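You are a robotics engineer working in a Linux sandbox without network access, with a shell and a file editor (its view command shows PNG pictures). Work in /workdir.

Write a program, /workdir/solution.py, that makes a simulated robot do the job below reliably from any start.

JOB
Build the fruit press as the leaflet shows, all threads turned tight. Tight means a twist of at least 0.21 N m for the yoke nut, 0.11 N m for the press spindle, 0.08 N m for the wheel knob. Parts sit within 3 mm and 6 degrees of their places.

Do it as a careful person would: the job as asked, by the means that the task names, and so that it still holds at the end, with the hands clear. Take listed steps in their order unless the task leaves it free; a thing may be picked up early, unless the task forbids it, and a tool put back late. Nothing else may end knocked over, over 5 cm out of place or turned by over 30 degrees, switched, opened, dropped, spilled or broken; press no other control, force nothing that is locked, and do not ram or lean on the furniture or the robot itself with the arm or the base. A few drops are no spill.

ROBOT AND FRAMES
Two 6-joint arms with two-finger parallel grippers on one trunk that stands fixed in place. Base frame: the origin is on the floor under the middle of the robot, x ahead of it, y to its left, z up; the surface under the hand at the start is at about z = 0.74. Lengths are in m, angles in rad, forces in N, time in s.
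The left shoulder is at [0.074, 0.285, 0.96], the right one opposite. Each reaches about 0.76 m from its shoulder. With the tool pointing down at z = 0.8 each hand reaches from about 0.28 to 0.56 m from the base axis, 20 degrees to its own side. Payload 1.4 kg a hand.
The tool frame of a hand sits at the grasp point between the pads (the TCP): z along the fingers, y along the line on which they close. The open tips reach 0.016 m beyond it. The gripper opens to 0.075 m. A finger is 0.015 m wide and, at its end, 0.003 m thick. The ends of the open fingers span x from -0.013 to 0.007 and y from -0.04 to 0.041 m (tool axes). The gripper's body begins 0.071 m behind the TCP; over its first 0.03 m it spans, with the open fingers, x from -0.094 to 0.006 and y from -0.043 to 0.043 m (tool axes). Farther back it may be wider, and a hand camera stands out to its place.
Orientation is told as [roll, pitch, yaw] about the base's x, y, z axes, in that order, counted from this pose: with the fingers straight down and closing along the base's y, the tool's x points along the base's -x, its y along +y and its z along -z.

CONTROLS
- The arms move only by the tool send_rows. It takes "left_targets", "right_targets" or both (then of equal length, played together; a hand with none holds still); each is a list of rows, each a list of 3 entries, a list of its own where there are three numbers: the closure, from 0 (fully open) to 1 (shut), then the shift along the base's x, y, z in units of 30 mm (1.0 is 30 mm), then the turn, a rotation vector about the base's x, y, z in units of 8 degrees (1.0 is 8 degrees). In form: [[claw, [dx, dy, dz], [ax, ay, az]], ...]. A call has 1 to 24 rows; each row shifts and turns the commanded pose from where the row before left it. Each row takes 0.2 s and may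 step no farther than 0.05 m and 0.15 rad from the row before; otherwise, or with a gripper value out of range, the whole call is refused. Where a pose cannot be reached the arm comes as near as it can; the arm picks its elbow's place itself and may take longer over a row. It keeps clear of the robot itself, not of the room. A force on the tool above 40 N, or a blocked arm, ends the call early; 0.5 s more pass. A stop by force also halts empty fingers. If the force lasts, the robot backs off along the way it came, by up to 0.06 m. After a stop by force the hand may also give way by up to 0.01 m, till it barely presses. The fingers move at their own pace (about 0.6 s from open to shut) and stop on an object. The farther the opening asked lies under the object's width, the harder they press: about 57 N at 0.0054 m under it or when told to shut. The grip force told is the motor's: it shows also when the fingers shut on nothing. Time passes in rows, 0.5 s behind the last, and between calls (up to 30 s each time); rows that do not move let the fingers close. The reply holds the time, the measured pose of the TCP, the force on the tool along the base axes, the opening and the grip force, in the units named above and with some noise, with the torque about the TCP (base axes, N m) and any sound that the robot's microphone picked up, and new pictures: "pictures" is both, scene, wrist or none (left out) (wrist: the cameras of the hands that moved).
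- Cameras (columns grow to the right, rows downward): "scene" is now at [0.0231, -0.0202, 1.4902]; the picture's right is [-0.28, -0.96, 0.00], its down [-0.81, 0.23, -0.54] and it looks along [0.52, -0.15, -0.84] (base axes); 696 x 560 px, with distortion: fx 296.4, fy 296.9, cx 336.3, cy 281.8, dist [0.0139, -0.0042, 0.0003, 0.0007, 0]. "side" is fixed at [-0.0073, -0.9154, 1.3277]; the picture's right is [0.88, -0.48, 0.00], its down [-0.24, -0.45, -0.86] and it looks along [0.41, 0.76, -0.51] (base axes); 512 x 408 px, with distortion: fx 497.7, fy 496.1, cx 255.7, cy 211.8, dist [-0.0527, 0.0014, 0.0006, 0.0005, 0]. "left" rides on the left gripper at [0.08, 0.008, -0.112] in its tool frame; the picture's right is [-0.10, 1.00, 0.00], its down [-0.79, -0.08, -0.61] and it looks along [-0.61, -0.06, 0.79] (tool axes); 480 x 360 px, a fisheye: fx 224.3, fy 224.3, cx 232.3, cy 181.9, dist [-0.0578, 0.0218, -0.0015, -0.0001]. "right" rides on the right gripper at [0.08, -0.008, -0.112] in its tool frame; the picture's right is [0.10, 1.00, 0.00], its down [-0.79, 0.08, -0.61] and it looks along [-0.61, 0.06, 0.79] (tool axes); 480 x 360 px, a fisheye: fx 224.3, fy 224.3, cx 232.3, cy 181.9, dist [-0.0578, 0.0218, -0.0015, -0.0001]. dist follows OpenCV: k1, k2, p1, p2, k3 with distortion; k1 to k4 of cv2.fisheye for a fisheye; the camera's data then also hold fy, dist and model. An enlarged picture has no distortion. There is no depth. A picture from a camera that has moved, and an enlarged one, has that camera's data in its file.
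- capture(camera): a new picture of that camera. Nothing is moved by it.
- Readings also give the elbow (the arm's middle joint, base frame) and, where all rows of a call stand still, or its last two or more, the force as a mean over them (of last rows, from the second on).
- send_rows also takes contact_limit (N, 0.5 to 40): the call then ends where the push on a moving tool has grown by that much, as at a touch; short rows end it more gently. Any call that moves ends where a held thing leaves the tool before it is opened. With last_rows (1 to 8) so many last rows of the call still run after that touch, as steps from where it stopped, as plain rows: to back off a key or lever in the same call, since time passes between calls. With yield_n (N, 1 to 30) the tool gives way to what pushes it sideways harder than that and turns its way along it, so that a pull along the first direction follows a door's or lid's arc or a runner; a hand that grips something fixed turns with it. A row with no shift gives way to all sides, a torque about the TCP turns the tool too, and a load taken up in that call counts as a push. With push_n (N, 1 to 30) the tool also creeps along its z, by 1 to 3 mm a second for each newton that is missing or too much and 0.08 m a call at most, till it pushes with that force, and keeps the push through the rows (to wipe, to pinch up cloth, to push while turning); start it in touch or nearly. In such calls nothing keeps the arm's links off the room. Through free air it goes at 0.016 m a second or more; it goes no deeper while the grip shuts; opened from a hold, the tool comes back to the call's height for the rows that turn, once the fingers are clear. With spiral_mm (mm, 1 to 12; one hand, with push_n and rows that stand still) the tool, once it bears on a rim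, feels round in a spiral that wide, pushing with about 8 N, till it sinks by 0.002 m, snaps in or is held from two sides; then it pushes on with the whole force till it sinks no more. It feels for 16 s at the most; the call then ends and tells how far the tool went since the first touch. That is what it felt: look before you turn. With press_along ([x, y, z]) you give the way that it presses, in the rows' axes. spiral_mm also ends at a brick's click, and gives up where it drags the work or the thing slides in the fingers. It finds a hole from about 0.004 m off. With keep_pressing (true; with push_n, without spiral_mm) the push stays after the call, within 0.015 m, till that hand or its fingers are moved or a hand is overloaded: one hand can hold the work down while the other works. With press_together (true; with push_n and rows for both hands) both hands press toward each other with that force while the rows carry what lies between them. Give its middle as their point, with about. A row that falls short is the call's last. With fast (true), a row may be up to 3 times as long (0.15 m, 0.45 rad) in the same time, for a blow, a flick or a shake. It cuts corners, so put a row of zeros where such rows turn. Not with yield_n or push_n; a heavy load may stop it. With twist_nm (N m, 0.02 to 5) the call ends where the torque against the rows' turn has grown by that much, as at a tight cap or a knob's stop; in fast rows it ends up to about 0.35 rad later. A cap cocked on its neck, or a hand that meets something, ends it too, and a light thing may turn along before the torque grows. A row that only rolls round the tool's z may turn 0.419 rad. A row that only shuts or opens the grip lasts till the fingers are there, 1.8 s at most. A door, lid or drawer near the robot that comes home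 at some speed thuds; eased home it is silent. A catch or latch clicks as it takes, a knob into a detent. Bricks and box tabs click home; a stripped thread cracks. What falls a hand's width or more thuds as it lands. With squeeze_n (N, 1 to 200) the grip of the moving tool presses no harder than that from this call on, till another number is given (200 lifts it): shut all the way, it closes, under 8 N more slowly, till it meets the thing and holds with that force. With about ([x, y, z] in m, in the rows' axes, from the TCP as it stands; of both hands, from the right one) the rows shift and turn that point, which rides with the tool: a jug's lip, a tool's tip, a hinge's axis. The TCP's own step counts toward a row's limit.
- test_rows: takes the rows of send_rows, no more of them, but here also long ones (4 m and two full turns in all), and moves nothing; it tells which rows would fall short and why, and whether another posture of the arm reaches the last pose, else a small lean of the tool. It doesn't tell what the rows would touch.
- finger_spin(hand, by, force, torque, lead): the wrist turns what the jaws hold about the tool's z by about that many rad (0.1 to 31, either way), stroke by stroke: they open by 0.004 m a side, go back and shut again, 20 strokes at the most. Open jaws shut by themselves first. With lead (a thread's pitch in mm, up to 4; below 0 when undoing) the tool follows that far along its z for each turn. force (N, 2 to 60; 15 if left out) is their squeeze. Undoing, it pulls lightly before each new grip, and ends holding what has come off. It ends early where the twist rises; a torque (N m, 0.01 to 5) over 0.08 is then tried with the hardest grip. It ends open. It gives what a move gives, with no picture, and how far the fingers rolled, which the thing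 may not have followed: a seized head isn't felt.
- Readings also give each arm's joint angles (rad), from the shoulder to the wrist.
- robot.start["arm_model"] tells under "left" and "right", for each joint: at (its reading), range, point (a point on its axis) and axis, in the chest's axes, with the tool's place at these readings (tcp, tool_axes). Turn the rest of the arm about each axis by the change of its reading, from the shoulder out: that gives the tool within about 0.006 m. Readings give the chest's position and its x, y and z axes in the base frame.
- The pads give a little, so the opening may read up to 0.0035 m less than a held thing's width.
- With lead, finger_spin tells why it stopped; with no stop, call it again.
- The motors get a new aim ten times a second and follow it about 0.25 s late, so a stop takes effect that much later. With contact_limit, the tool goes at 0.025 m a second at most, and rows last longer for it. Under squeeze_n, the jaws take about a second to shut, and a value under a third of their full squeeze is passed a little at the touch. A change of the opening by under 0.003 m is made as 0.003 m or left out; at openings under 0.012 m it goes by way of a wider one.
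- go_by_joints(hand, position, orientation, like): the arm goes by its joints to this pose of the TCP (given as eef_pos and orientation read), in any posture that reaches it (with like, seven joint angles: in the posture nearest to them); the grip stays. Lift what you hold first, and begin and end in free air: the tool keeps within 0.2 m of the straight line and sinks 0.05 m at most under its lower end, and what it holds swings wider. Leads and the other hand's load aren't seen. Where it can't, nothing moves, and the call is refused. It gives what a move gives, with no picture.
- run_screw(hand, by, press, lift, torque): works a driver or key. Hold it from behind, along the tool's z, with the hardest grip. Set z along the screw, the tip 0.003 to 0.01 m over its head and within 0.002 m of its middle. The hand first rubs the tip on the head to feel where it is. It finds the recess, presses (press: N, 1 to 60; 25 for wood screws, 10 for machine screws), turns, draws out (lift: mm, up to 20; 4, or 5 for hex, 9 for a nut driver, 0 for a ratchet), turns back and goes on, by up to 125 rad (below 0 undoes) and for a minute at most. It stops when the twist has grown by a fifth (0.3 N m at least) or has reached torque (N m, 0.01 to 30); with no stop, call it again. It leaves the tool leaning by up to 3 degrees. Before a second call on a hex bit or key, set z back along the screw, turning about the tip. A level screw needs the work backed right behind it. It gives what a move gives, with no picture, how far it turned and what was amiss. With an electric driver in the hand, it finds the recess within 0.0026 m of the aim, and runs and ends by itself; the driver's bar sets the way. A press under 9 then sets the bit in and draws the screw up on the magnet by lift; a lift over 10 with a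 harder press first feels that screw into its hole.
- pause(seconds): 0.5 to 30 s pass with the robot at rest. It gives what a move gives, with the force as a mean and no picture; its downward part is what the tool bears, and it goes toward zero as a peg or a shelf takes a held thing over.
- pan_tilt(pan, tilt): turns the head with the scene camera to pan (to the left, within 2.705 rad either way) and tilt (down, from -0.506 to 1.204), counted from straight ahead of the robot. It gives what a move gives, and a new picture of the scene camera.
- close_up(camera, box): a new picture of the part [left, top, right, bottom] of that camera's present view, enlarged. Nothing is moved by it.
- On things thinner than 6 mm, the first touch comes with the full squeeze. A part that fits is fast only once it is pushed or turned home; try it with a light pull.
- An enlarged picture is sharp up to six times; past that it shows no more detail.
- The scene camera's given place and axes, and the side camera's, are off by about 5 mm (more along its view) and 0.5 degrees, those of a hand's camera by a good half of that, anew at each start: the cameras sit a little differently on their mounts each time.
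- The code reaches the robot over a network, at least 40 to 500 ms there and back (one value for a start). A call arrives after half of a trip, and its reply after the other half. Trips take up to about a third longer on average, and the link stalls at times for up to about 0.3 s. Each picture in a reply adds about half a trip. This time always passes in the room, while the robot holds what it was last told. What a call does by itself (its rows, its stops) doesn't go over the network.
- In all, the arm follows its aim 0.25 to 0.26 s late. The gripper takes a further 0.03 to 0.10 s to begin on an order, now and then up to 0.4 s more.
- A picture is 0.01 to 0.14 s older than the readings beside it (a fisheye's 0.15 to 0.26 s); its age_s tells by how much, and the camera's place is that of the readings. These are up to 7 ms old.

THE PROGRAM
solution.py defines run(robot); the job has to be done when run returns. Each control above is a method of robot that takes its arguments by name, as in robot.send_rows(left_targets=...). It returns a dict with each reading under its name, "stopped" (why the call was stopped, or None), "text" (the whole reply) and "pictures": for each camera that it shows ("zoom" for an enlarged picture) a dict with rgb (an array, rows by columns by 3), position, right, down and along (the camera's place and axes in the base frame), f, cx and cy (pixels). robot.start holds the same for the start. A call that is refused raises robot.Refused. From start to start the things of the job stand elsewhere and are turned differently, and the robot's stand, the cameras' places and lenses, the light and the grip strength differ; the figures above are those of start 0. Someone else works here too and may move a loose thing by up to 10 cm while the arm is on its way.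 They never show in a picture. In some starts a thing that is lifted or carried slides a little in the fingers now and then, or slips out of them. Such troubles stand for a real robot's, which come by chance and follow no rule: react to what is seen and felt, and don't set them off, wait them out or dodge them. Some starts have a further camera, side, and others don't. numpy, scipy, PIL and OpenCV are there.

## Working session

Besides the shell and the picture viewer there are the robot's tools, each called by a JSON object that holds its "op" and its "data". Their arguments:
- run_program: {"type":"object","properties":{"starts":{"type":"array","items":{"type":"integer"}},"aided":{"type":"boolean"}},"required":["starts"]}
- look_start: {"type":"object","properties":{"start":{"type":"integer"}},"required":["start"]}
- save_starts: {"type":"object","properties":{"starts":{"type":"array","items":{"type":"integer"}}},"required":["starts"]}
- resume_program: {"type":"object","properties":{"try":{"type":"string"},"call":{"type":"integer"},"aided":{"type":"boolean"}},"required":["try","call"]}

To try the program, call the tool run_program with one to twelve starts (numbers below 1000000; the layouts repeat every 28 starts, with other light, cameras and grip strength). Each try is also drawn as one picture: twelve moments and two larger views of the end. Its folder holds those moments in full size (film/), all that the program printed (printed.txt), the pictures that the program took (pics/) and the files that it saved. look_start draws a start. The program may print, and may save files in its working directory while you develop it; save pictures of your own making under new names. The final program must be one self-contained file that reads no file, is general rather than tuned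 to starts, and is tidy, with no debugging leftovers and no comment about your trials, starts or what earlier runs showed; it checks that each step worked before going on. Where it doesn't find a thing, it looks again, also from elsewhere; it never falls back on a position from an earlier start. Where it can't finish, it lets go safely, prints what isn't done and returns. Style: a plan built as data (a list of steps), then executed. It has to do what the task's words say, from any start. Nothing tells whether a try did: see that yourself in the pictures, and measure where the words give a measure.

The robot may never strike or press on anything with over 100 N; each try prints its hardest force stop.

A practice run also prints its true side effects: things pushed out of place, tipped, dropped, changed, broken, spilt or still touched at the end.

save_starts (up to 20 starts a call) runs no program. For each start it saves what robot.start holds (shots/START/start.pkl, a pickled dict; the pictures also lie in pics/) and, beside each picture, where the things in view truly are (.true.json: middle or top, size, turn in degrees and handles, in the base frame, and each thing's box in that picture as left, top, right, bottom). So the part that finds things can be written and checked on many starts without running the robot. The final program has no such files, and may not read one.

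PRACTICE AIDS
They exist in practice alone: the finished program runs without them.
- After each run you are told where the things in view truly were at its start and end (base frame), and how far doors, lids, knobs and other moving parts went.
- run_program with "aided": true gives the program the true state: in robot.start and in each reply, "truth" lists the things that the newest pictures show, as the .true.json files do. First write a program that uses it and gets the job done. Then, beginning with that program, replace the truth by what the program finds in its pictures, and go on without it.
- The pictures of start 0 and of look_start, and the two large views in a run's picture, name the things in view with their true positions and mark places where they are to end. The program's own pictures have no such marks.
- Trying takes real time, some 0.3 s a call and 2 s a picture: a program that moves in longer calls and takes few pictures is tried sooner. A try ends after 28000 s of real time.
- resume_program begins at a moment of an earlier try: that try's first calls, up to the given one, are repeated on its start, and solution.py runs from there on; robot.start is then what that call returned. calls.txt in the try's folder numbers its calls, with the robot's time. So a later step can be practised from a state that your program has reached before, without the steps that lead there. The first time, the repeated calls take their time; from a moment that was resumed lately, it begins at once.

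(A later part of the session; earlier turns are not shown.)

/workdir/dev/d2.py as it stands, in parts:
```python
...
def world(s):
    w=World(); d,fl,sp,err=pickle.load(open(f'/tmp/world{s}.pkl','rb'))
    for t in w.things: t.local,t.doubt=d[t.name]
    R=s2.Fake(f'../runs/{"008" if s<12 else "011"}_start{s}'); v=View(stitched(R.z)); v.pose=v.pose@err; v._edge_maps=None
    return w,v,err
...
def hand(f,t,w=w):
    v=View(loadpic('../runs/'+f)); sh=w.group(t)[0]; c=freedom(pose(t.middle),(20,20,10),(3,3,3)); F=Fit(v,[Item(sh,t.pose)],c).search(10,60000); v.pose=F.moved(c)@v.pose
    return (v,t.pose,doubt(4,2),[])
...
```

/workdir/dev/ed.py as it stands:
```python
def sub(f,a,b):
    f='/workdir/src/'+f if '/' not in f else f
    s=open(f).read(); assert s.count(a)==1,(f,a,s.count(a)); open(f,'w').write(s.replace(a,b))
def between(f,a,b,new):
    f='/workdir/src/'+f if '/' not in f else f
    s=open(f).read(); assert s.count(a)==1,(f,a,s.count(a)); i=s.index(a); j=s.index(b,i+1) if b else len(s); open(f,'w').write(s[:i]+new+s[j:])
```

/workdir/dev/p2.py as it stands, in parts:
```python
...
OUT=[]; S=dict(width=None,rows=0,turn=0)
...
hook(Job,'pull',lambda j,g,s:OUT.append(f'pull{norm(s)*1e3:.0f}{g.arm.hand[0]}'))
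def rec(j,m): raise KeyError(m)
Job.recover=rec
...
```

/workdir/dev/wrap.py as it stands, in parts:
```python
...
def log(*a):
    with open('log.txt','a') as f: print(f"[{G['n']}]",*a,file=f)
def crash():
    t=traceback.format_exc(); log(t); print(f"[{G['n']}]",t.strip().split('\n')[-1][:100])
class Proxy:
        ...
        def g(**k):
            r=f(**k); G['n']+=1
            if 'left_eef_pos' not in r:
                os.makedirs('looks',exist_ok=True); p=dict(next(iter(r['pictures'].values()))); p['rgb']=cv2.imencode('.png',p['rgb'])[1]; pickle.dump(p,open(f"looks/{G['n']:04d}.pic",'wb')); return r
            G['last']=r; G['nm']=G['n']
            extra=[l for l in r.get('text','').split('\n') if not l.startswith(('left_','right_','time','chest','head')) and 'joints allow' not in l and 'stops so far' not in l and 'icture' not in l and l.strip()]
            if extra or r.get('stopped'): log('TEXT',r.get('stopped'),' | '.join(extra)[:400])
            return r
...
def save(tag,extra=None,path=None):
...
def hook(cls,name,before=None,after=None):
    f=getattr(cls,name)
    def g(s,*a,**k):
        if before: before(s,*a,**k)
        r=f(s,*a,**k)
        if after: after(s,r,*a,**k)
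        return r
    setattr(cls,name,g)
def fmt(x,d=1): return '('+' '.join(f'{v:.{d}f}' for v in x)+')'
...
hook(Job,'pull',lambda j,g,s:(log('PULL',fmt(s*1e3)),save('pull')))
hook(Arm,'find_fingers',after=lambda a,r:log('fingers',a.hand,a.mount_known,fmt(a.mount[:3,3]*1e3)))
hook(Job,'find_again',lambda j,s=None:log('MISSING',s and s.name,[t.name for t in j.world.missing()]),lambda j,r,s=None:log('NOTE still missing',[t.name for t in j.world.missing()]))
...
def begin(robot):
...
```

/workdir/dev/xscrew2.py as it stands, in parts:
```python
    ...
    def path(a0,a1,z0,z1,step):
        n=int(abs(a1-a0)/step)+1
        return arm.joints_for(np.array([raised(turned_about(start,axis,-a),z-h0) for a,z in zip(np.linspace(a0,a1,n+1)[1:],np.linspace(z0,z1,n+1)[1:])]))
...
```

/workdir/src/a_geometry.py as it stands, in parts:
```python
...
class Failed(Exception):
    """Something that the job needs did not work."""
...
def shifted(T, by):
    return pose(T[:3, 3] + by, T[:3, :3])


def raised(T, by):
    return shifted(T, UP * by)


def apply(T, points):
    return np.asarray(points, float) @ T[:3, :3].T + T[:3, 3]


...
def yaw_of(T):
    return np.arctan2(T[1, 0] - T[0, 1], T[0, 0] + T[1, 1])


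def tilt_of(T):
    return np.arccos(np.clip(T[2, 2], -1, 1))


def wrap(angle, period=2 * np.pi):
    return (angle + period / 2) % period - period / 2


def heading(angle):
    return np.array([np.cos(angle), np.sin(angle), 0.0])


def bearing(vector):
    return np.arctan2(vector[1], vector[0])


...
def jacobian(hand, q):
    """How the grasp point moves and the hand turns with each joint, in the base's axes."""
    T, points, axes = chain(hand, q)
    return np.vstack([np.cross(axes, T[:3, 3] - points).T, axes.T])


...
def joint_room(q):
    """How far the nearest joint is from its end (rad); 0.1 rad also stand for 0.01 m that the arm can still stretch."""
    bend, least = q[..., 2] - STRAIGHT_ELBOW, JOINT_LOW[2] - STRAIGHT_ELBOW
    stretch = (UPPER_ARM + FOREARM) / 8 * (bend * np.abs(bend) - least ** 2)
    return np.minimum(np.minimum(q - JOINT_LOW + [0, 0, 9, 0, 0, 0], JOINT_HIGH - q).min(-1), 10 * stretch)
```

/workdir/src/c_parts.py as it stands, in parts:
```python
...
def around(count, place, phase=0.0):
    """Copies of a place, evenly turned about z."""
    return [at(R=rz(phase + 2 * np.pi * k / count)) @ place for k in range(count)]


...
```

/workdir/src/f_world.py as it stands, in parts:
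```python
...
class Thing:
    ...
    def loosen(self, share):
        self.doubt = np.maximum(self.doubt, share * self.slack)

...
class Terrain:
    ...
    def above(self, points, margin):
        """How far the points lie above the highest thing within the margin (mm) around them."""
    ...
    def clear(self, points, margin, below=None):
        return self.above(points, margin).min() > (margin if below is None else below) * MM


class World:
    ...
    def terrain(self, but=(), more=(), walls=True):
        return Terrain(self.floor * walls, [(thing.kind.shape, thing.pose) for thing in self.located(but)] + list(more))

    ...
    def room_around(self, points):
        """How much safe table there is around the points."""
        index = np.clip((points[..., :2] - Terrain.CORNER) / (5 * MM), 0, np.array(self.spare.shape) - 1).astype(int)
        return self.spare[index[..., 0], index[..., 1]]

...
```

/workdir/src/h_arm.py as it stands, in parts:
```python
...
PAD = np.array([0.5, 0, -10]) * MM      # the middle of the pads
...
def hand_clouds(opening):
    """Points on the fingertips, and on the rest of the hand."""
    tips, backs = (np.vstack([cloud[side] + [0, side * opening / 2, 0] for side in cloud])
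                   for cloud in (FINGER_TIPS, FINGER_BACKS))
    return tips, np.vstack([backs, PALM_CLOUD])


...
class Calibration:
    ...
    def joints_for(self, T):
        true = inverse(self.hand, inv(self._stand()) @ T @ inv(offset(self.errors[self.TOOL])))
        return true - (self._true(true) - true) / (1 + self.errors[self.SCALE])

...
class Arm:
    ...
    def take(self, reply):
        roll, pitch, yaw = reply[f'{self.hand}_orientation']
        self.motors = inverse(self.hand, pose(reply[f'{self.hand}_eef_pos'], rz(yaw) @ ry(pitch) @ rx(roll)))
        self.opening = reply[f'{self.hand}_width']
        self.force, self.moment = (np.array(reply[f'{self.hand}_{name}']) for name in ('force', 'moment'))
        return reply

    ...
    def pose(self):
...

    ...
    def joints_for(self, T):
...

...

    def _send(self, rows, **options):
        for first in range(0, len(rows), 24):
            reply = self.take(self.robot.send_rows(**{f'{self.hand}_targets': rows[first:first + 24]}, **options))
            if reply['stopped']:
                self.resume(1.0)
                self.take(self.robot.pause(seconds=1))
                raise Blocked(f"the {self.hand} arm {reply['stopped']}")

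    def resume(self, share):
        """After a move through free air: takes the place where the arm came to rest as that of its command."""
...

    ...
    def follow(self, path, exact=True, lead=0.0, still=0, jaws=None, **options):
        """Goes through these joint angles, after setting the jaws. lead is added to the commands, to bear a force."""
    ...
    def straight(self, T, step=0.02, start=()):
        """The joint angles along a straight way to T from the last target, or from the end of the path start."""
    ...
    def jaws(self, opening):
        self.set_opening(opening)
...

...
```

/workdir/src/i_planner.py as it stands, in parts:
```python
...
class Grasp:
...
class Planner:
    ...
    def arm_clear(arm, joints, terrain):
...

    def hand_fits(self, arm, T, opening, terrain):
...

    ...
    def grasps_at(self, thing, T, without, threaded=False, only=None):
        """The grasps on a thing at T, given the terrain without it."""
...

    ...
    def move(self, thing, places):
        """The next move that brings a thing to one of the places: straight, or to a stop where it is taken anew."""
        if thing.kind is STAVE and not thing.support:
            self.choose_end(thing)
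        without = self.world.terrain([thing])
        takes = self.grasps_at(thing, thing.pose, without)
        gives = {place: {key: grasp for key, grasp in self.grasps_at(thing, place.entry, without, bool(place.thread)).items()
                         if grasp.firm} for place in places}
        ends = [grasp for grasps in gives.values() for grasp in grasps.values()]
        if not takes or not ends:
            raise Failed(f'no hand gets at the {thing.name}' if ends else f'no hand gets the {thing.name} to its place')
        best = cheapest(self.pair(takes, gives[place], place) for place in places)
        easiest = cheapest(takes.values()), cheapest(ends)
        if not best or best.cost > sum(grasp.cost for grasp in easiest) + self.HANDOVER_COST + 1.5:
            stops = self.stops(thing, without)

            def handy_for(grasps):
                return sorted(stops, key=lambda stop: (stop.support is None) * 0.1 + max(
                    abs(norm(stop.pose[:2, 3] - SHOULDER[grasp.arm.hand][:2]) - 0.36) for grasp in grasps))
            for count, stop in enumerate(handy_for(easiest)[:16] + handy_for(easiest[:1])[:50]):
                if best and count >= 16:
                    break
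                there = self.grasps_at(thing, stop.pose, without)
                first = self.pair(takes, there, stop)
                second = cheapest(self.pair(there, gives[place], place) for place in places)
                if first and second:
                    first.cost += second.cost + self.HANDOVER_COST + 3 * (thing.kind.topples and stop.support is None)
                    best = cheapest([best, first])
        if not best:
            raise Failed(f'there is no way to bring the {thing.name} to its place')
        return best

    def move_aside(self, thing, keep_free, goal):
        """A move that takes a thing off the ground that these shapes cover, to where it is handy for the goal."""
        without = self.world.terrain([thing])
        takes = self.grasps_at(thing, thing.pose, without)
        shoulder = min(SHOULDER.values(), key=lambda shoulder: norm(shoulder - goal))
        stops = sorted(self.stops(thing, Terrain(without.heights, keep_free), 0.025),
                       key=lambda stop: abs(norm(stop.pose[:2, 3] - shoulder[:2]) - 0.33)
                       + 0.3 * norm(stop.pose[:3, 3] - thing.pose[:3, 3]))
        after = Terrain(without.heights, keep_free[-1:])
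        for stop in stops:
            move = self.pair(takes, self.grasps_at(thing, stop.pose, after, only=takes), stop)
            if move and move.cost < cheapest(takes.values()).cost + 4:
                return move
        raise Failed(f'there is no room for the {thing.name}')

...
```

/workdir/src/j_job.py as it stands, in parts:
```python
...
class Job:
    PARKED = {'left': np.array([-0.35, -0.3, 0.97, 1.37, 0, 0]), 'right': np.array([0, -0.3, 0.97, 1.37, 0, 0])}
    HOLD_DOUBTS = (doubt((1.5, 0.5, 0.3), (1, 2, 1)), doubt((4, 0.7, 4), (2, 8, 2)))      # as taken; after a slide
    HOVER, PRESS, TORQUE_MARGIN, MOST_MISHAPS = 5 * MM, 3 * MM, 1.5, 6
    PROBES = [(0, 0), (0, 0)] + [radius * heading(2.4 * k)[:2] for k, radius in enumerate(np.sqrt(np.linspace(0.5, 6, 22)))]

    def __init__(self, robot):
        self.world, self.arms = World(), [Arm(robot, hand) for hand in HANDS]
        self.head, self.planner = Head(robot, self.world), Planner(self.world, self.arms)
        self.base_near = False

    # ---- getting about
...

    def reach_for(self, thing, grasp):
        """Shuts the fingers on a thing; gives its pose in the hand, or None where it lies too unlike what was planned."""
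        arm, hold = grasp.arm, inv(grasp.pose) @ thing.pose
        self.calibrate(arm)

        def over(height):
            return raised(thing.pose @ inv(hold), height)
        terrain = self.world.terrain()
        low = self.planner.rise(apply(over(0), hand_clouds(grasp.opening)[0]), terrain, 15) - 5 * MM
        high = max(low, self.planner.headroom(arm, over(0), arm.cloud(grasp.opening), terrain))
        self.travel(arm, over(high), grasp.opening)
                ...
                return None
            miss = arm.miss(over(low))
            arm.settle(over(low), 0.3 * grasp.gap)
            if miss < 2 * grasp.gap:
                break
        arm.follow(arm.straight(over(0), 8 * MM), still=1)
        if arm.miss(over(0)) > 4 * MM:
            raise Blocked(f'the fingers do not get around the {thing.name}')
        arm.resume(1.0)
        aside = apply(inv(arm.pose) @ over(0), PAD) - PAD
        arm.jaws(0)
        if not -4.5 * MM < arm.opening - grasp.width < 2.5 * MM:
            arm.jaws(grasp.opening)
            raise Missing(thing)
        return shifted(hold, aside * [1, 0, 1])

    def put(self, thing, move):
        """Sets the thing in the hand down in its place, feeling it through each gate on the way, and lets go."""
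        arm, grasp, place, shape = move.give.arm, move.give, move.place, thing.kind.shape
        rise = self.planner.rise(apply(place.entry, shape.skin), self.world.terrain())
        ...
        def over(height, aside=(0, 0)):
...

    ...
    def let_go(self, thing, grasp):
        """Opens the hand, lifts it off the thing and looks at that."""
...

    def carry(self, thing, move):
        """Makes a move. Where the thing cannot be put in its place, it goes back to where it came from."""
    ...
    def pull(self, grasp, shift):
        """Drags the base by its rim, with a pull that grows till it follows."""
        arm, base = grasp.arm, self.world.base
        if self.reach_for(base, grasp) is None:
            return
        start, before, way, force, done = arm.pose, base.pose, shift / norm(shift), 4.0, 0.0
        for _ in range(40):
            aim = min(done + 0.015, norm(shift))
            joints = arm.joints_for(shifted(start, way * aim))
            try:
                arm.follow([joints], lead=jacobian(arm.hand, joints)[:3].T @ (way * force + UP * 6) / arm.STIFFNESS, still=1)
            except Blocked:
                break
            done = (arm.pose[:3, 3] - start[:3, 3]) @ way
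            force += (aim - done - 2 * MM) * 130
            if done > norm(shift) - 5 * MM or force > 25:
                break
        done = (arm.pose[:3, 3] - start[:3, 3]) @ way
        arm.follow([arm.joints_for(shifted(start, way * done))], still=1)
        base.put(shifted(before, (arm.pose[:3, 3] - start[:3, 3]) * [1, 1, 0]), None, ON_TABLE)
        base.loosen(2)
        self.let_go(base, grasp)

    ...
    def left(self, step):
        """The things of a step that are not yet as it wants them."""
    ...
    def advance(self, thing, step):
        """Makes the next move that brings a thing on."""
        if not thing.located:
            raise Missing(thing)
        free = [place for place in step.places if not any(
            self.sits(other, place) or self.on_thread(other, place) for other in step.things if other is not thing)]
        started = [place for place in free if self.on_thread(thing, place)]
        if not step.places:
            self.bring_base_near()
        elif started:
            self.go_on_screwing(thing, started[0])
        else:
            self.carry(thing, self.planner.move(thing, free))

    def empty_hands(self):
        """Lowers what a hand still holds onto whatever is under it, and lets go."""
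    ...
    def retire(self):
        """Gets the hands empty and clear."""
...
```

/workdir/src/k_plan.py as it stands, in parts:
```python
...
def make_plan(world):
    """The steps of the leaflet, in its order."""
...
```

View /workdir/v/tmp.png

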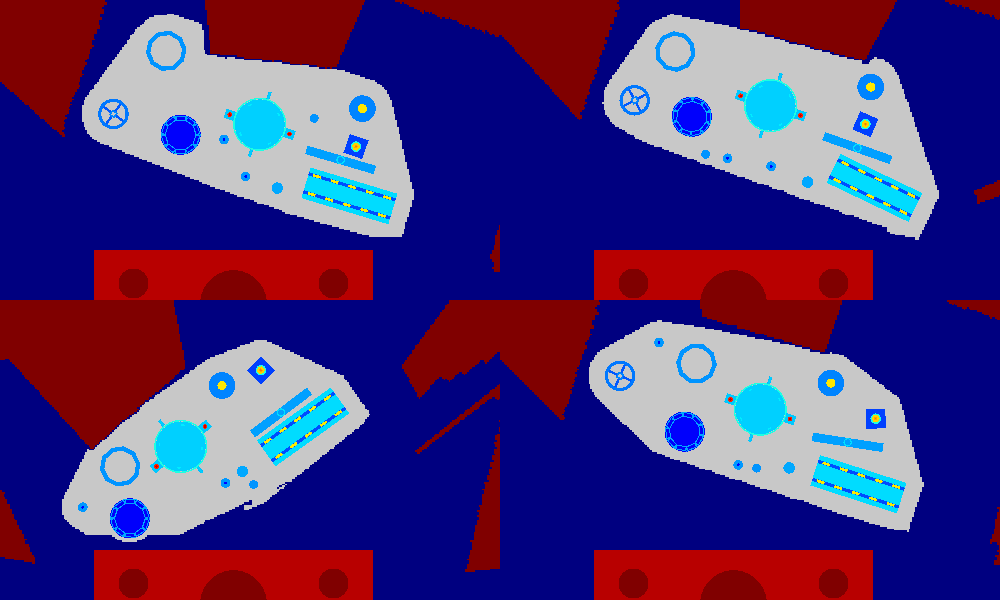

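```bash
cd /workdir/dev; cat > e_.py <<'E'
from ed import *
sub('i_planner.py','''    def move_aside(self, thing, keep_free, goal):''','''    def touches(self, thing, terrain):
        """Ways to set the fingertips on top of a thing, the most upright first."""
        kind, gap, found = thing.kind, 6 * MM, []
        spots = apply(thing.pose, [(fold @ kind.pinches[0][0])[:3, 3] for fold in around(kind.folds, at())])
        spots = np.unique(spots.round(4), axis=0)
        spots -= np.outer(terrain.above(spots, 6), UP)
        tips, rest = hand_clouds(2 * gap)
        for arm, spot, roll, lean in itertools.product(self.arms, spots, (0, 90 * DEG, -90 * DEG), np.arange(0, 66, 5) * DEG):
            R = rz(bearing(spot - SHOULDER[arm.hand])) @ ry(-lean) @ rz(roll)
            ends = tips @ R.T
            T = pose(spot - ends[ends[:, 2] < ends[:, 2].min() + 0.5 * MM].mean(0), R)
            joints = arm.joints_for(np.array([T, raised(T, self.SPARE_HEIGHT)]))
            room = joint_room(joints).min()
            if room > self.LEAST_ROOM and terrain.clear(apply(T, rest), 3, 1) and self.arm_clear(arm, joints[0], terrain):
                cost = (lean / (25 * DEG)) ** 2 + abs(roll) + 0.3 / (min(room, 0.5) + 0.05) + self.whim * self.chance.random()
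                found.append(Grasp(arm, T, 0, 0, gap, cost, False))
        return sorted(found, key=lambda touch: touch.cost)

    def slide(self, thing):
        """A touch and a shift that draw a thing over the table to where it is easier to take."""
        def trouble(shift):
            takes = self.grasps_at(thing, shifted(thing.pose, shift), without).values()
            return min([take.cost + 3 * (not take.firm) for take in takes], default=99) + 25 * norm(shift)
        without, skin = self.world.terrain([thing]), apply(thing.pose, thing.kind.shape.skin[::3])
        touches = self.touches(thing, self.world.terrain()) if skin[:, 2].max() < TABLE_Z + 0.03 else []
        options, shares = [], np.linspace(0, 1, 6)[1:]
        for length, angle in itertools.product((0.03, 0.06, 0.1), np.arange(12) * np.pi / 6) if touches else ():
            shift = length * heading(yaw_of(thing.pose) + angle)
            if (self.world.room_around(thing.middle + shift) > 0.03
                    and all(without.clear(skin + share * shift, 2, -2) for share in shares)):
                touch = next((touch for touch in touches[:12] if all(
                    joint_room(touch.arm.joints_for(T)) > self.LEAST_ROOM and self.hand_fits(touch.arm, T, touch.opening, without)
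                    for T in (shifted(touch.pose, share * shift) for share in shares))), None)
                options += [(trouble(shift), touch, shift)] if touch else []
        best = min(options, key=lambda option: option[0], default=None)
        if not best or best[0] > trouble(np.zeros(3)):
            raise Failed(f'no hand gets the {thing.name} to its place')
        return best[1:]

    def move_aside(self, thing, keep_free, goal):''')
sub('i_planner.py','''        """The next move that brings a thing to one of the places: straight, or to a stop where it is taken anew."""''',
'''        """The next move that brings a thing to one of the places, straight or by a stop where it is taken anew; or None."""''')
sub('i_planner.py','''        if not takes or not ends:
            raise Failed(f'no hand gets at the {thing.name}' if ends else f'no hand gets the {thing.name} to its place')
''','''        if not ends:
            raise Failed(f'no hand gets at the place of the {thing.name}')
        if not takes:
            return None
''')
sub('i_planner.py','''        if not best:
            raise Failed(f'there is no way to bring the {thing.name} to its place')
        return best
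''','''        return best
''')
sub('j_job.py','''    def reach_for(self, thing, grasp):
        """Shuts the fingers on a thing; gives its pose in the hand, or None where it lies too unlike what was planned."""
''','''    def close_in(self, thing, grasp):
        """Brings the open fingers to a thing; gives the pose aimed at, or None where it lies too unlike what was planned."""
''')
sub('j_job.py','''        arm.resume(1.0)
        aside = apply(inv(arm.pose) @ over(0), PAD) - PAD
        arm.jaws(0)
''','''        arm.resume(1.0)
        return over(0)

    def reach_for(self, thing, grasp):
        """Shuts the fingers on a thing; gives its pose in the hand, or None as close_in does."""
        arm, T = grasp.arm, self.close_in(thing, grasp)
        if T is None:
            return None
        aside = apply(inv(arm.pose) @ T, PAD) - PAD
        arm.jaws(0)
''')
sub('j_job.py','''        return shifted(hold, aside * [1, 0, 1])
''','''        return shifted(inv(T) @ thing.pose, aside * [1, 0, 1])

    def slide(self, thing, touch, shift):
        """Presses the fingertips on a thing and draws it over the table."""
        arm, T = touch.arm, self.close_in(thing, touch)
        if T is None:
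            return
        for step in np.linspace(0, 1, 4):
            joints = arm.joints_for(shifted(T, step * shift))
            push = shift / norm(shift) * 0.5 * bool(step) - UP
            arm.follow(arm.straight(shifted(T, step * shift), 5 * MM), lead=arm.lead_for(joints, self.SLIDE_FORCE * push), still=1)
        arm.follow([arm.joints], still=1)
        thing.put(shifted(thing.pose, (arm.pose[:3, 3] - T[:3, 3]) * [1, 1, 0]), None, ON_TABLE)
        thing.loosen(3)
        self.let_go(thing, touch)
''')
sub('j_job.py',"HOVER, PRESS, TORQUE_MARGIN, MOST_MISHAPS = 5 * MM, 3 * MM, 1.5, 6","HOVER, PRESS, SLIDE_FORCE, TORQUE_MARGIN, MOST_MISHAPS = 5 * MM, 3 * MM, 3.0, 1.5, 6")
sub('j_job.py',"lead=jacobian(arm.hand, joints)[:3].T @ (way * force + UP * 6) / arm.STIFFNESS, still=1)","lead=arm.lead_for(joints, way * force + UP * 6), still=1)")
sub('h_arm.py','''    def _send(self, rows, **options):''','''    def lead_for(self, joints, force):
        """How far the commands have to lead these joint angles for the hand to push with that force."""
        return jacobian(self.hand, joints)[:3].T @ force / self.STIFFNESS

    def _send(self, rows, **options):''')
sub('j_job.py','''        else:
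            self.carry(thing, self.planner.move(thing, free))
''','''        elif move := self.planner.move(thing, free):
            self.carry(thing, move)
        else:
            self.slide(thing, *self.planner.slide(thing))
''')
sub('/workdir/dev/p2.py',"def rec(j,m)","hook(Job,'slide',lambda j,t,g,s:OUT.append(f'SLIDE {t.name} {g.arm.hand[0]}{np.degrees(tilt_of(g.pose)):.0f} {fmt(s*1e3,0)}'))\ndef rec(j,m)")
sub('/workdir/dev/wrap.py',"hook(Arm,'find_fingers'","hook(Job,'slide',lambda j,t,g,s:(log('NOTE slide',t.name,g.arm.hand,f'{np.degrees(tilt_of(g.pose)):.0f}',fmt(t.middle*1e3,0),fmt(s*1e3)),save('slide')),lambda j,r,t,g,s:log('NOTE slid',fmt(t.middle*1e3,0)))\nhook(Arm,'find_fingers'")
E
python3 e_.py; python3 --version; export OMP_NUM_THREADS=1 OPENBLAS_NUM_THREADS=1; python3 p2.py 3 12 > /tmp/a.txt 2>&1 & python3 p2.py 13 16; wait; cat /tmp/a.txt
```

```text
Python 3.13.15
13 cap:r0> nut:l10> knob:r0> pull170r sieve:l20 r0 r0 r10 r10 r0 r0 r10 r10 r10G6 r20 hoop:l50 block:r30 cap:r0 yoke:r10 nut:r10s3.2 SLIDE second nut l60 (-100 0 0) nut:l40s2.2 spind:r20s2.0 wheel:l40 knob:r20s2.4 [1289s 31cpu]
16 cap:r0> nut:r10> pull180r sieve:l20 r0 r0 r0 r10 r10 r0 r10 r10 r10G6 r20 SLIDE hoop l45 (-99 12 0) hoop:l30 block:r30 cap:r0 yoke:r0 nut:r0s3.2 nut:r10s3.0 spind:r20s2.2 wheel:l40 knob:r20s2.7 [1240s 30cpu]
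3 cap:r0> nut:r0> nut:r20> pull160r sieve:l10 r20 r0 r0 r10 r0 r10 r10 r10 r10G6 r20 SLIDE hoop l45 (-100 -10 0) hoop:l30 block:r20 cap:r0 yoke:r20m> yoke:r10 nut:r0s3.2 nut:r20s2.4 spind:r10s2.1 wheel:l30 knob:r10s2.7 [1295s 33cpu]
12 cap:l0> nut:l0> pull170l sieve:l0 r10 r0 r10 r10G6 r20 r20 r20 r20 r40 r20> l30 hoop:l0 block:l50 cap:l0 SLIDE yoke r20 (-4 30 0) yoke:r10 nut:l0s3.2 nut:l20s2.2 spind:r60s2.2 wheel:l20 knob:l10g6s2.8 [1311s 36cpu]
```

```bash
cd /workdir; cat > solution.py <<'E'
import sys
sys.path.insert(0,'/workdir/dev')
from xscrew2 import *
def run(robot):
    try:
        job,_=begin(robot); plan=make_plan(job.world)
        try:
            for step in plan: job.do(step)
        except Exception: crash()
        job.retire(); print([s.text for s in plan if job.left(s)])
    except Exception: crash()
E
```

```text
(no output)
```

{"op": "run_program", "data": {"starts": [5,13,12,7]}}

```text
start 5: the program ran to its end; ended at 984 s after 460 calls; force stops 0; side effects: none; picture: runs/030_start5/film.png
truly, at the start (base frame, m): press base middle [0.42, -0.23, 0.826], turned -109.0 degrees; sieve base middle [0.43, 0.038, 0.749], turned -111.0 degrees; beech stave middle [0.214, -0.414, 0.786], turned -17.0 degrees; beech stave middle [0.198, -0.466, 0.786], turned -17.0 degrees; beech stave middle [0.181, -0.519, 0.786], turned -17.0 degrees; beech stave middle [0.165, -0.571, 0.786], turned -17.0 degrees; beech stave middle [0.149, -0.624, 0.786], turned -17.0 degrees; beech stave middle [0.267, -0.43, 0.786], turned -17.0 degrees; beech stave middle [0.251, -0.483, 0.786], turned -17.0 degrees; beech stave middle [0.235, -0.535, 0.786], turned -17.0 degrees; beech stave middle [0.219, -0.588, 0.786], turned -17.0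 degrees; beech stave middle [0.202, -0.64, 0.786], turned -17.0 degrees; top hoop middle [0.555, -0.082, 0.747], turned -118.0 degrees; press block middle [0.437, -0.461, 0.782], turned -91.0 degrees; thrust cap middle [0.224, -0.26, 0.748], turned 135.0 degrees; press yoke middle [0.32, -0.497, 0.752], turned -100.0 degrees
truly, at the end (base frame, m): press base middle [0.42, -0.23, 0.826], turned -109.0 degrees; sieve base middle [0.432, -0.234, 0.771], turned -73.0 degrees; beech stave middle [0.382, -0.233, 0.803], turned 179.0 degrees; beech stave middle [0.416, -0.279, 0.803], turned 71.0 degrees; beech stave middle [0.396, -0.281, 0.809], turned 34.0 degrees; beech stave middle [0.481, -0.235, 0.803], turned -1.0 degrees; beech stave middle [0.418, -0.186, 0.803], turned 107.0 degrees; beech stave middle [0.446, -0.281, 0.803], turned 107.0 degrees; beech stave middle [0.473, -0.206, 0.803], turned 34.0 degrees; beech stave middle [0.393, -0.204, 0.803], turned 143.0 degrees; beech stave middle [0.471, -0.264, 0.803], turned 143.0 degrees; beech stave middle [0.448, -0.186, 0.803], turned 71.0 degrees; top hoop middle [0.431, -0.232, 0.837], turned -38.0 degrees; press block middle [0.43, -0.235, 0.807], turned -65.0 degrees; thrust cap middle [0.429, -0.235, 0.844], turned 71.0 degrees; press yoke middle [0.431, -0.235, 0.894], turned 71.0 degrees
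/workdir/src/f_world.py:266: RuntimeWarning: invalid value encountered in divide
  turns = np.arange(thing.kind.twins) * 2 * np.pi / thing.kind.twins / thing.kind.looks
[459] ValueError: cannot convert float NaN to integer
['stand the ten staves in the pockets', 'screw the two nuts tight', 'screw the spindle down tight', 'set the wheel on the spindle', 'screw the knob tight']

start 13: the program ran to its end; ended at 843 s after 463 calls; force stops 0; side effects: none; picture: runs/030_start13/film.png
truly, at the start (base frame, m): press base middle [0.57, -0.081, 0.826], turned -109.0 degrees; sieve base middle [0.518, 0.142, 0.749], turned 167.0 degrees; beech stave middle [0.362, -0.262, 0.786], turned -19.0 degrees; beech stave middle [0.344, -0.314, 0.786], turned -19.0 degrees; beech stave middle [0.327, -0.367, 0.786], turned -19.0 degrees; beech stave middle [0.309, -0.419, 0.786], turned -19.0 degrees; beech stave middle [0.292, -0.471, 0.786], turned -19.0 degrees; beech stave middle [0.415, -0.28, 0.786], turned -19.0 degrees; beech stave middle [0.397, -0.332, 0.786], turned -19.0 degrees; beech stave middle [0.38, -0.384, 0.786], turned -19.0 degrees; beech stave middle [0.362, -0.437, 0.786], turned -19.0 degrees; beech stave middle [0.345, -0.489, 0.786], turned -19.0 degrees; top hoop middle [0.721, 0.105, 0.747], turned -112.0 degrees; press block middle [0.658, -0.298, 0.782], turned 24.0 degrees; thrust cap middle [0.405, -0.169, 0.748], turned -102.0 degrees; press yoke middle [0.479, -0.345, 0.752], turned -99.0 degrees
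truly, at the end (base frame, m): press base middle [0.408, -0.107, 0.826], turned -111.0 degrees; sieve base middle [0.42, -0.112, 0.771], turned 105.0 degrees; beech stave middle [0.378, -0.139, 0.803], turned -147.0 degrees; beech stave middle [0.433, -0.16, 0.803], turned -76.0 degrees; beech stave middle [0.402, -0.158, 0.803], turned -112.0 degrees; beech stave middle [0.458, -0.143, 0.803], turned 142.0 degrees; beech stave middle [0.407, -0.064, 0.803], turned 105.0 degrees; beech stave middle [0.37, -0.109, 0.803], turned -3.0 degrees; beech stave middle [0.381, -0.081, 0.803], turned -39.0 degrees; beech stave middle [0.469, -0.114, 0.803], turned -3.0 degrees; beech stave middle [0.438, -0.065, 0.803], turned 68.0 degrees; beech stave middle [0.462, -0.085, 0.803], turned 33.0 degrees; top hoop middle [0.421, -0.113, 0.836], turned -147.0 degrees; press block middle [0.42, -0.111, 0.807], turned 61.0 degrees; thrust cap middle [0.421, -0.111, 0.844], turned -20.0 degrees; press yoke middle [0.419, -0.112, 0.894], turned -112.0 degrees
/workdir/src/f_world.py:266: RuntimeWarning: invalid value encountered in divide
  turns = np.arange(thing.kind.twins) * 2 * np.pi / thing.kind.twins / thing.kind.looks
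[462] ValueError: cannot convert float NaN to integer
['screw the two nuts tight', 'screw the spindle down tight', 'set the wheel on the spindle', 'screw the knob tight']

start 12: the program ran to its end; ended at 1024 s after 542 calls; force stops 0; side effects: none; picture: runs/030_start12/film.png
truly, at the start (base frame, m): press base middle [0.466, 0.152, 0.826], turned -51.0 degrees; sieve base middle [0.261, 0.312, 0.749], turned -73.0 degrees; beech stave middle [0.446, -0.133, 0.786], turned 36.0 degrees; beech stave middle [0.478, -0.178, 0.786], turned 36.0 degrees; beech stave middle [0.51, -0.223, 0.786], turned 36.0 degrees; beech stave middle [0.542, -0.267, 0.786], turned 36.0 degrees; beech stave middle [0.574, -0.312, 0.786], turned 36.0 degrees; beech stave middle [0.492, -0.101, 0.786], turned 36.0 degrees; beech stave middle [0.524, -0.145, 0.786], turned 36.0 degrees; beech stave middle [0.556, -0.19, 0.786], turned 36.0 degrees; beech stave middle [0.588, -0.235, 0.786], turned 36.0 degrees; beech stave middle [0.62, -0.28, 0.786], turned 36.0 degrees; top hoop middle [0.417, 0.341, 0.747], turned -64.0 degrees; press block middle [0.658, 0.036, 0.782], turned -59.0 degrees; thrust cap middle [0.4, -0.025, 0.748], turned -52.0 degrees; press yoke middle [0.576, -0.141, 0.752], turned -53.0 degrees
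truly, at the end (base frame, m): press base middle [0.354, 0.053, 0.826], turned -47.0 degrees; sieve base middle [0.363, 0.061, 0.771], turned 170.0 degrees; beech stave middle [0.329, 0.097, 0.803], turned 133.0 degrees; beech stave middle [0.339, 0.017, 0.803], turned -118.0 degrees; beech stave middle [0.37, 0.011, 0.803], turned 97.0 degrees; beech stave middle [0.412, 0.052, 0.803], turned 169.0 degrees; beech stave middle [0.387, 0.105, 0.803], turned 62.0 degrees; beech stave middle [0.318, 0.039, 0.803], turned -155.0 degrees; beech stave middle [0.398, 0.025, 0.803], turned 134.0 degrees; beech stave middle [0.314, 0.07, 0.803], turned 170.0 degrees; beech stave middle [0.408, 0.083, 0.803], turned -154.0 degrees; beech stave middle [0.357, 0.111, 0.803], turned 97.0 degrees; top hoop middle [0.363, 0.061, 0.836], turned -154.0 degrees; press block middle [0.364, 0.06, 0.807], turned -27.0 degrees; thrust cap middle [0.364, 0.06, 0.844], turned 100.0 degrees; press yoke middle [0.576, -0.141, 0.752], turned -53.0 degrees
[540] lib.Blocked: the fingers do not get around the yoke
['lay the yoke on the posts', 'screw the two nuts tight', 'screw the spindle down tight', 'set the wheel on the spindle', 'screw the knob tight']

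start 7: the program ran to its end; ended at 709 s after 449 calls; force stops 0; side effects: none; picture: runs/030_start7/film.png
truly, at the start (base frame, m): press base middle [0.524, -0.081, 0.826], turned -98.0 degrees; sieve base middle [0.509, 0.2, 0.749], turned -124.0 degrees; beech stave middle [0.331, -0.247, 0.786], turned -19.0 degrees; beech stave middle [0.313, -0.299, 0.786], turned -19.0 degrees; beech stave middle [0.295, -0.351, 0.786], turned -19.0 degrees; beech stave middle [0.277, -0.403, 0.786], turned -19.0 degrees; beech stave middle [0.258, -0.454, 0.786], turned -19.0 degrees; beech stave middle [0.384, -0.265, 0.786], turned -19.0 degrees; beech stave middle [0.366, -0.317, 0.786], turned -19.0 degrees; beech stave middle [0.348, -0.369, 0.786], turned -19.0 degrees; beech stave middle [0.329, -0.421, 0.786], turned -19.0 degrees; beech stave middle [0.311, -0.473, 0.786], turned -19.0 degrees; top hoop middle [0.715, 0.176, 0.747], turned -75.0 degrees; press block middle [0.595, -0.315, 0.782], turned -37.0 degrees; thrust cap middle [0.385, 0.098, 0.748], turned -94.0 degrees; press yoke middle [0.423, -0.322, 0.752], turned -109.0 degrees
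truly, at the end (base frame, m): press base middle [0.374, -0.081, 0.826], turned -99.0 degrees; sieve base middle [0.386, -0.083, 0.771], turned 156.0 degrees; beech stave middle [0.41, -0.126, 0.803], turned -60.0 degrees; beech stave middle [0.419, -0.047, 0.803], turned -132.0 degrees; beech stave middle [0.38, -0.133, 0.803], turned -97.0 degrees; beech stave middle [0.431, -0.104, 0.803], turned 156.0 degrees; beech stave middle [0.391, -0.034, 0.803], turned 85.0 degrees; beech stave middle [0.337, -0.094, 0.803], turned -168.0 degrees; beech stave middle [0.34, -0.063, 0.803], turned -24.0 degrees; beech stave middle [0.352, -0.121, 0.803], turned 47.0 degrees; beech stave middle [0.434, -0.073, 0.803], turned 12.0 degrees; beech stave middle [0.36, -0.04, 0.803], turned 120.0 degrees; top hoop middle [0.715, 0.176, 0.747], turned -75.0 degrees; press block middle [0.595, -0.315, 0.782], turned -37.0 degrees; thrust cap middle [0.385, 0.098, 0.748], turned -94.0 degrees; press yoke middle [0.423, -0.322, 0.752], turned -109.0 degrees
[448] lib.Missing: the hoop is not where it was
['set the hoop over the staves', 'lower the block into the basket', 'set the cap on the block', 'lay the yoke on the posts', 'screw the two nuts tight', 'screw the spindle down tight', 'set the wheel on the spindle', 'screw the knob tight']
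```

```bash
cd /workdir; python3 dev/sm.py runs/030_start5 runs/030_start13
```

```text
== runs/030_start5
13 sieve right 0/0 10/10 1.2 @6 put@25 calls 12+10 looks 8 (0.3 -0.0 -0.4 -0.1 -0.2 0.0)
35 stave 1 right 0/0 10/10 1.3 @34 put@43 calls 8+12 looks 5 (0.0 0.1 -0.0 0.3 -0.1 -0.3)
55 stave 6 right 0/0 10/10 1.3 @54 put@63 calls 8+11 looks 6 (-0.2 0.6 -0.3 0.4 0.1 -0.2)
74 stave 2 right 0/0 10/10 1.4 @73 put@80 calls 6+11 looks 5 (0.1 -0.2 -0.0 0.0 0.3 0.3)
91 stave 7 right 10/10 10/10 1.5 @90 put@98 calls 7+10 looks 6 (-0.1 -0.3 -0.1 0.3 -0.1 -2.3)
108 stave 3 right 10/10 10/10 1.5 @107 put@115 calls 7+13 looks 5 (-0.1 0.1 0.0 0.2 0.1 0.1)
128 stave 8 right 10/10 10/10 1.7 @127 put@135 put@186
  234 NOTE mishap the stave 8 does not go in
  237 MISSING None ['stave 8']
  245 FOUND stave 8 (190 -520 786) tilt 0 None
  245 NOTE still missing []
245 stave 4 right 10/10 10/10 1.7 @238 put@251 calls 6+12 looks 5 (0.1 -0.2 -0.1 0.2 0.0 -0.0)
263 stave 9 right 0/0 10/10 1.9 @262 put@269 calls 6+12 looks 5 (0.0 -0.3 -0.1 0.1 0.2 0.7)
281 stave 5 right 10/10 10/6 2.0 @280 put@287 calls 6+12 looks 5 (-0.2 -0.2 0.1 0.5 0.2 -0.4)
299 stave 10 right 20/20 10/10 2.4 @298 put@307 calls 8+13 looks 5 (0.2 0.1 0.1 0.5 -0.3 0.1)
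320 stave 8 right 20/20 10/10 2.9 @319 put@327 calls 7+12 looks 5 (1.1 -0.3 0.0 0.9 3.6 -4.1)
339 hoop right 0/0 10/10 1.4 @338 put@346 calls 7+11 looks 6 (1.9 0.3 0.7 0.7 -0.2 0.1)
357 press block right 10/10 10/10 1.5 @356 put@364 calls 7+11 looks 5 (-2.2 0.0 -0.3 0.6 -0.3 -0.0)
375 thrust cap right 0/0 10/10 1.4 @374 put@382 calls 7+11 looks 6 (-0.0 -0.5 0.3 -0.5 0.3 0.0)
393 yoke right 0/0 10/10 1.5 @392 put@400 calls 7+9 looks 4 (-0.1 -0.3 -0.8 -0.4 0.2 0.1)
409 first nut right 0/0 10/10 1.4 @408 put@417 screw@425
  450 TEXT stopped in row 24 (right hand): the torque grew by the amount asked; the commanded pose is now the measured one stopped in ro
  455 TEXT stopped in row 4 (right hand): the torque grew by the amount asked; the commanded pose is now the measured one stopped in row
  456 SCREWED first nut True
  !ValueError: cannot convert float NaN to integer
== runs/030_start13
13 thrust cap right 0/0 10/10 1.1 >table @6 put@25 calls 12+8 looks 7 (-1.0 1.2 0.0 0.0 0.0 0.0)
33 first nut left 10/10 10/10 1.4 >table @32 put@47 calls 14+8 looks 7 (0.5 -0.1 0.0 0.0 0.0 0.0)
55 knob right 0/0 10/10 1.3 >table @54 put@63 calls 8+8 looks 4 (-0.1 0.4 0.0 0.0 0.0 0.0)
  71 PULL (-166.6 -33.6 0.0)
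  97 TEXT stopped in row 2 (right hand): the arm was blocked; the commanded pose is now the measured one stopped in row 2 (right hand):
  102 PULL (-27.3 -12.5 0.0)
121 sieve left 20/20 10/10 2.4 @120 put@129 calls 8+12 looks 5 (0.2 0.6 -0.6 -0.1 -0.1 0.0)
141 stave 5 right 10/10 10/10 2.4 @140 put@149 calls 8+12 looks 5 (2.1 0.5 -0.2 -0.1 -1.5 1.0)
161 stave 10 right 0/0 10/10 1.5 @160 put@167 calls 6+11 looks 5 (-1.8 -0.1 -0.1 0.0 1.3 1.5)
178 stave 4 right 0/0 10/10 1.6 @177 put@184 calls 6+11 looks 5 (0.4 0.4 -0.0 0.2 -0.1 -0.7)
195 stave 9 right 10/10 10/10 1.8 @194 put@201 calls 6+12 looks 5 (-2.0 -0.4 -0.0 0.2 1.6 0.2)
213 stave 3 right 10/10 10/10 1.9 @212 put@219 calls 6+13 looks 5 (0.7 -0.1 0.0 0.5 -0.5 0.6)
232 stave 8 right 10/10 10/10 2.0 @231 put@239 calls 7+11 looks 5 (0.1 -0.4 0.2 -0.2 0.0 0.9)
250 stave 2 right 10/10 10/10 2.2 @249 put@257 calls 7+12 looks 5 (-0.6 0.2 0.2 -0.1 0.2 2.3)
269 stave 7 right 10/10 10/6 2.3 @268 put@276 calls 7+10 looks 5 (1.2 0.2 0.1 -0.5 -1.2 0.1)
286 stave 1 right 20/20 10/10 2.6 @285 put@293 calls 7+12 looks 5 (1.8 0.3 0.1 -0.3 -1.6 -1.5)
305 stave 6 right 20/20 10/10 6.8 @304 put@311 calls 6+16 looks 6 (1.9 0.1 0.1 -0.4 -1.7 -0.6)
327 hoop left 50/50 10/10 10.0 @326 put@335 calls 8+11 looks 5 (1.0 -0.7 0.1 -0.4 -0.5 0.0)
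346 press block right 40/40 10/10 6.3 @345
  353 NOTE mishap the press block is not where it was
  353 MISSING press block []
  362 FOUND press block (699 -251 782) tilt 0 None
  362 NOTE still missing []
362 press block right 50/50 10/10 9.5 @355 put@367 calls 5+12 looks 5 (2.6 0.5 -0.3 -0.4 -1.8 -0.0)
379 thrust cap right 0/2 10/10 1.4 @378 put@386 calls 7+11 looks 5 (0.1 -0.5 -0.1 -0.7 0.4 -0.0)
397 yoke right 10/10 10/10 1.9 @396 put@403 calls 6+8 looks 4 (-0.3 0.4 -0.3 -0.1 -0.0 -0.0)
411 first nut right 20/20 10/10 3.5 @410
  412 TEXT None right hand out of reach, approached as far as the arm can: row 15 (row 15: joint 4 at its end (1 is at the shoulder); sh put@420 screw@428
  456 TEXT stopped in row 6 (right hand): the torque grew by the amount asked; the commanded pose is now the measured one stopped in row
  458 TEXT stopped in row 4 (right hand): the torque grew by the amount asked; the commanded pose is now the measured one stopped in row
  459 SCREWED first nut True
  !ValueError: cannot convert float NaN to integer
```

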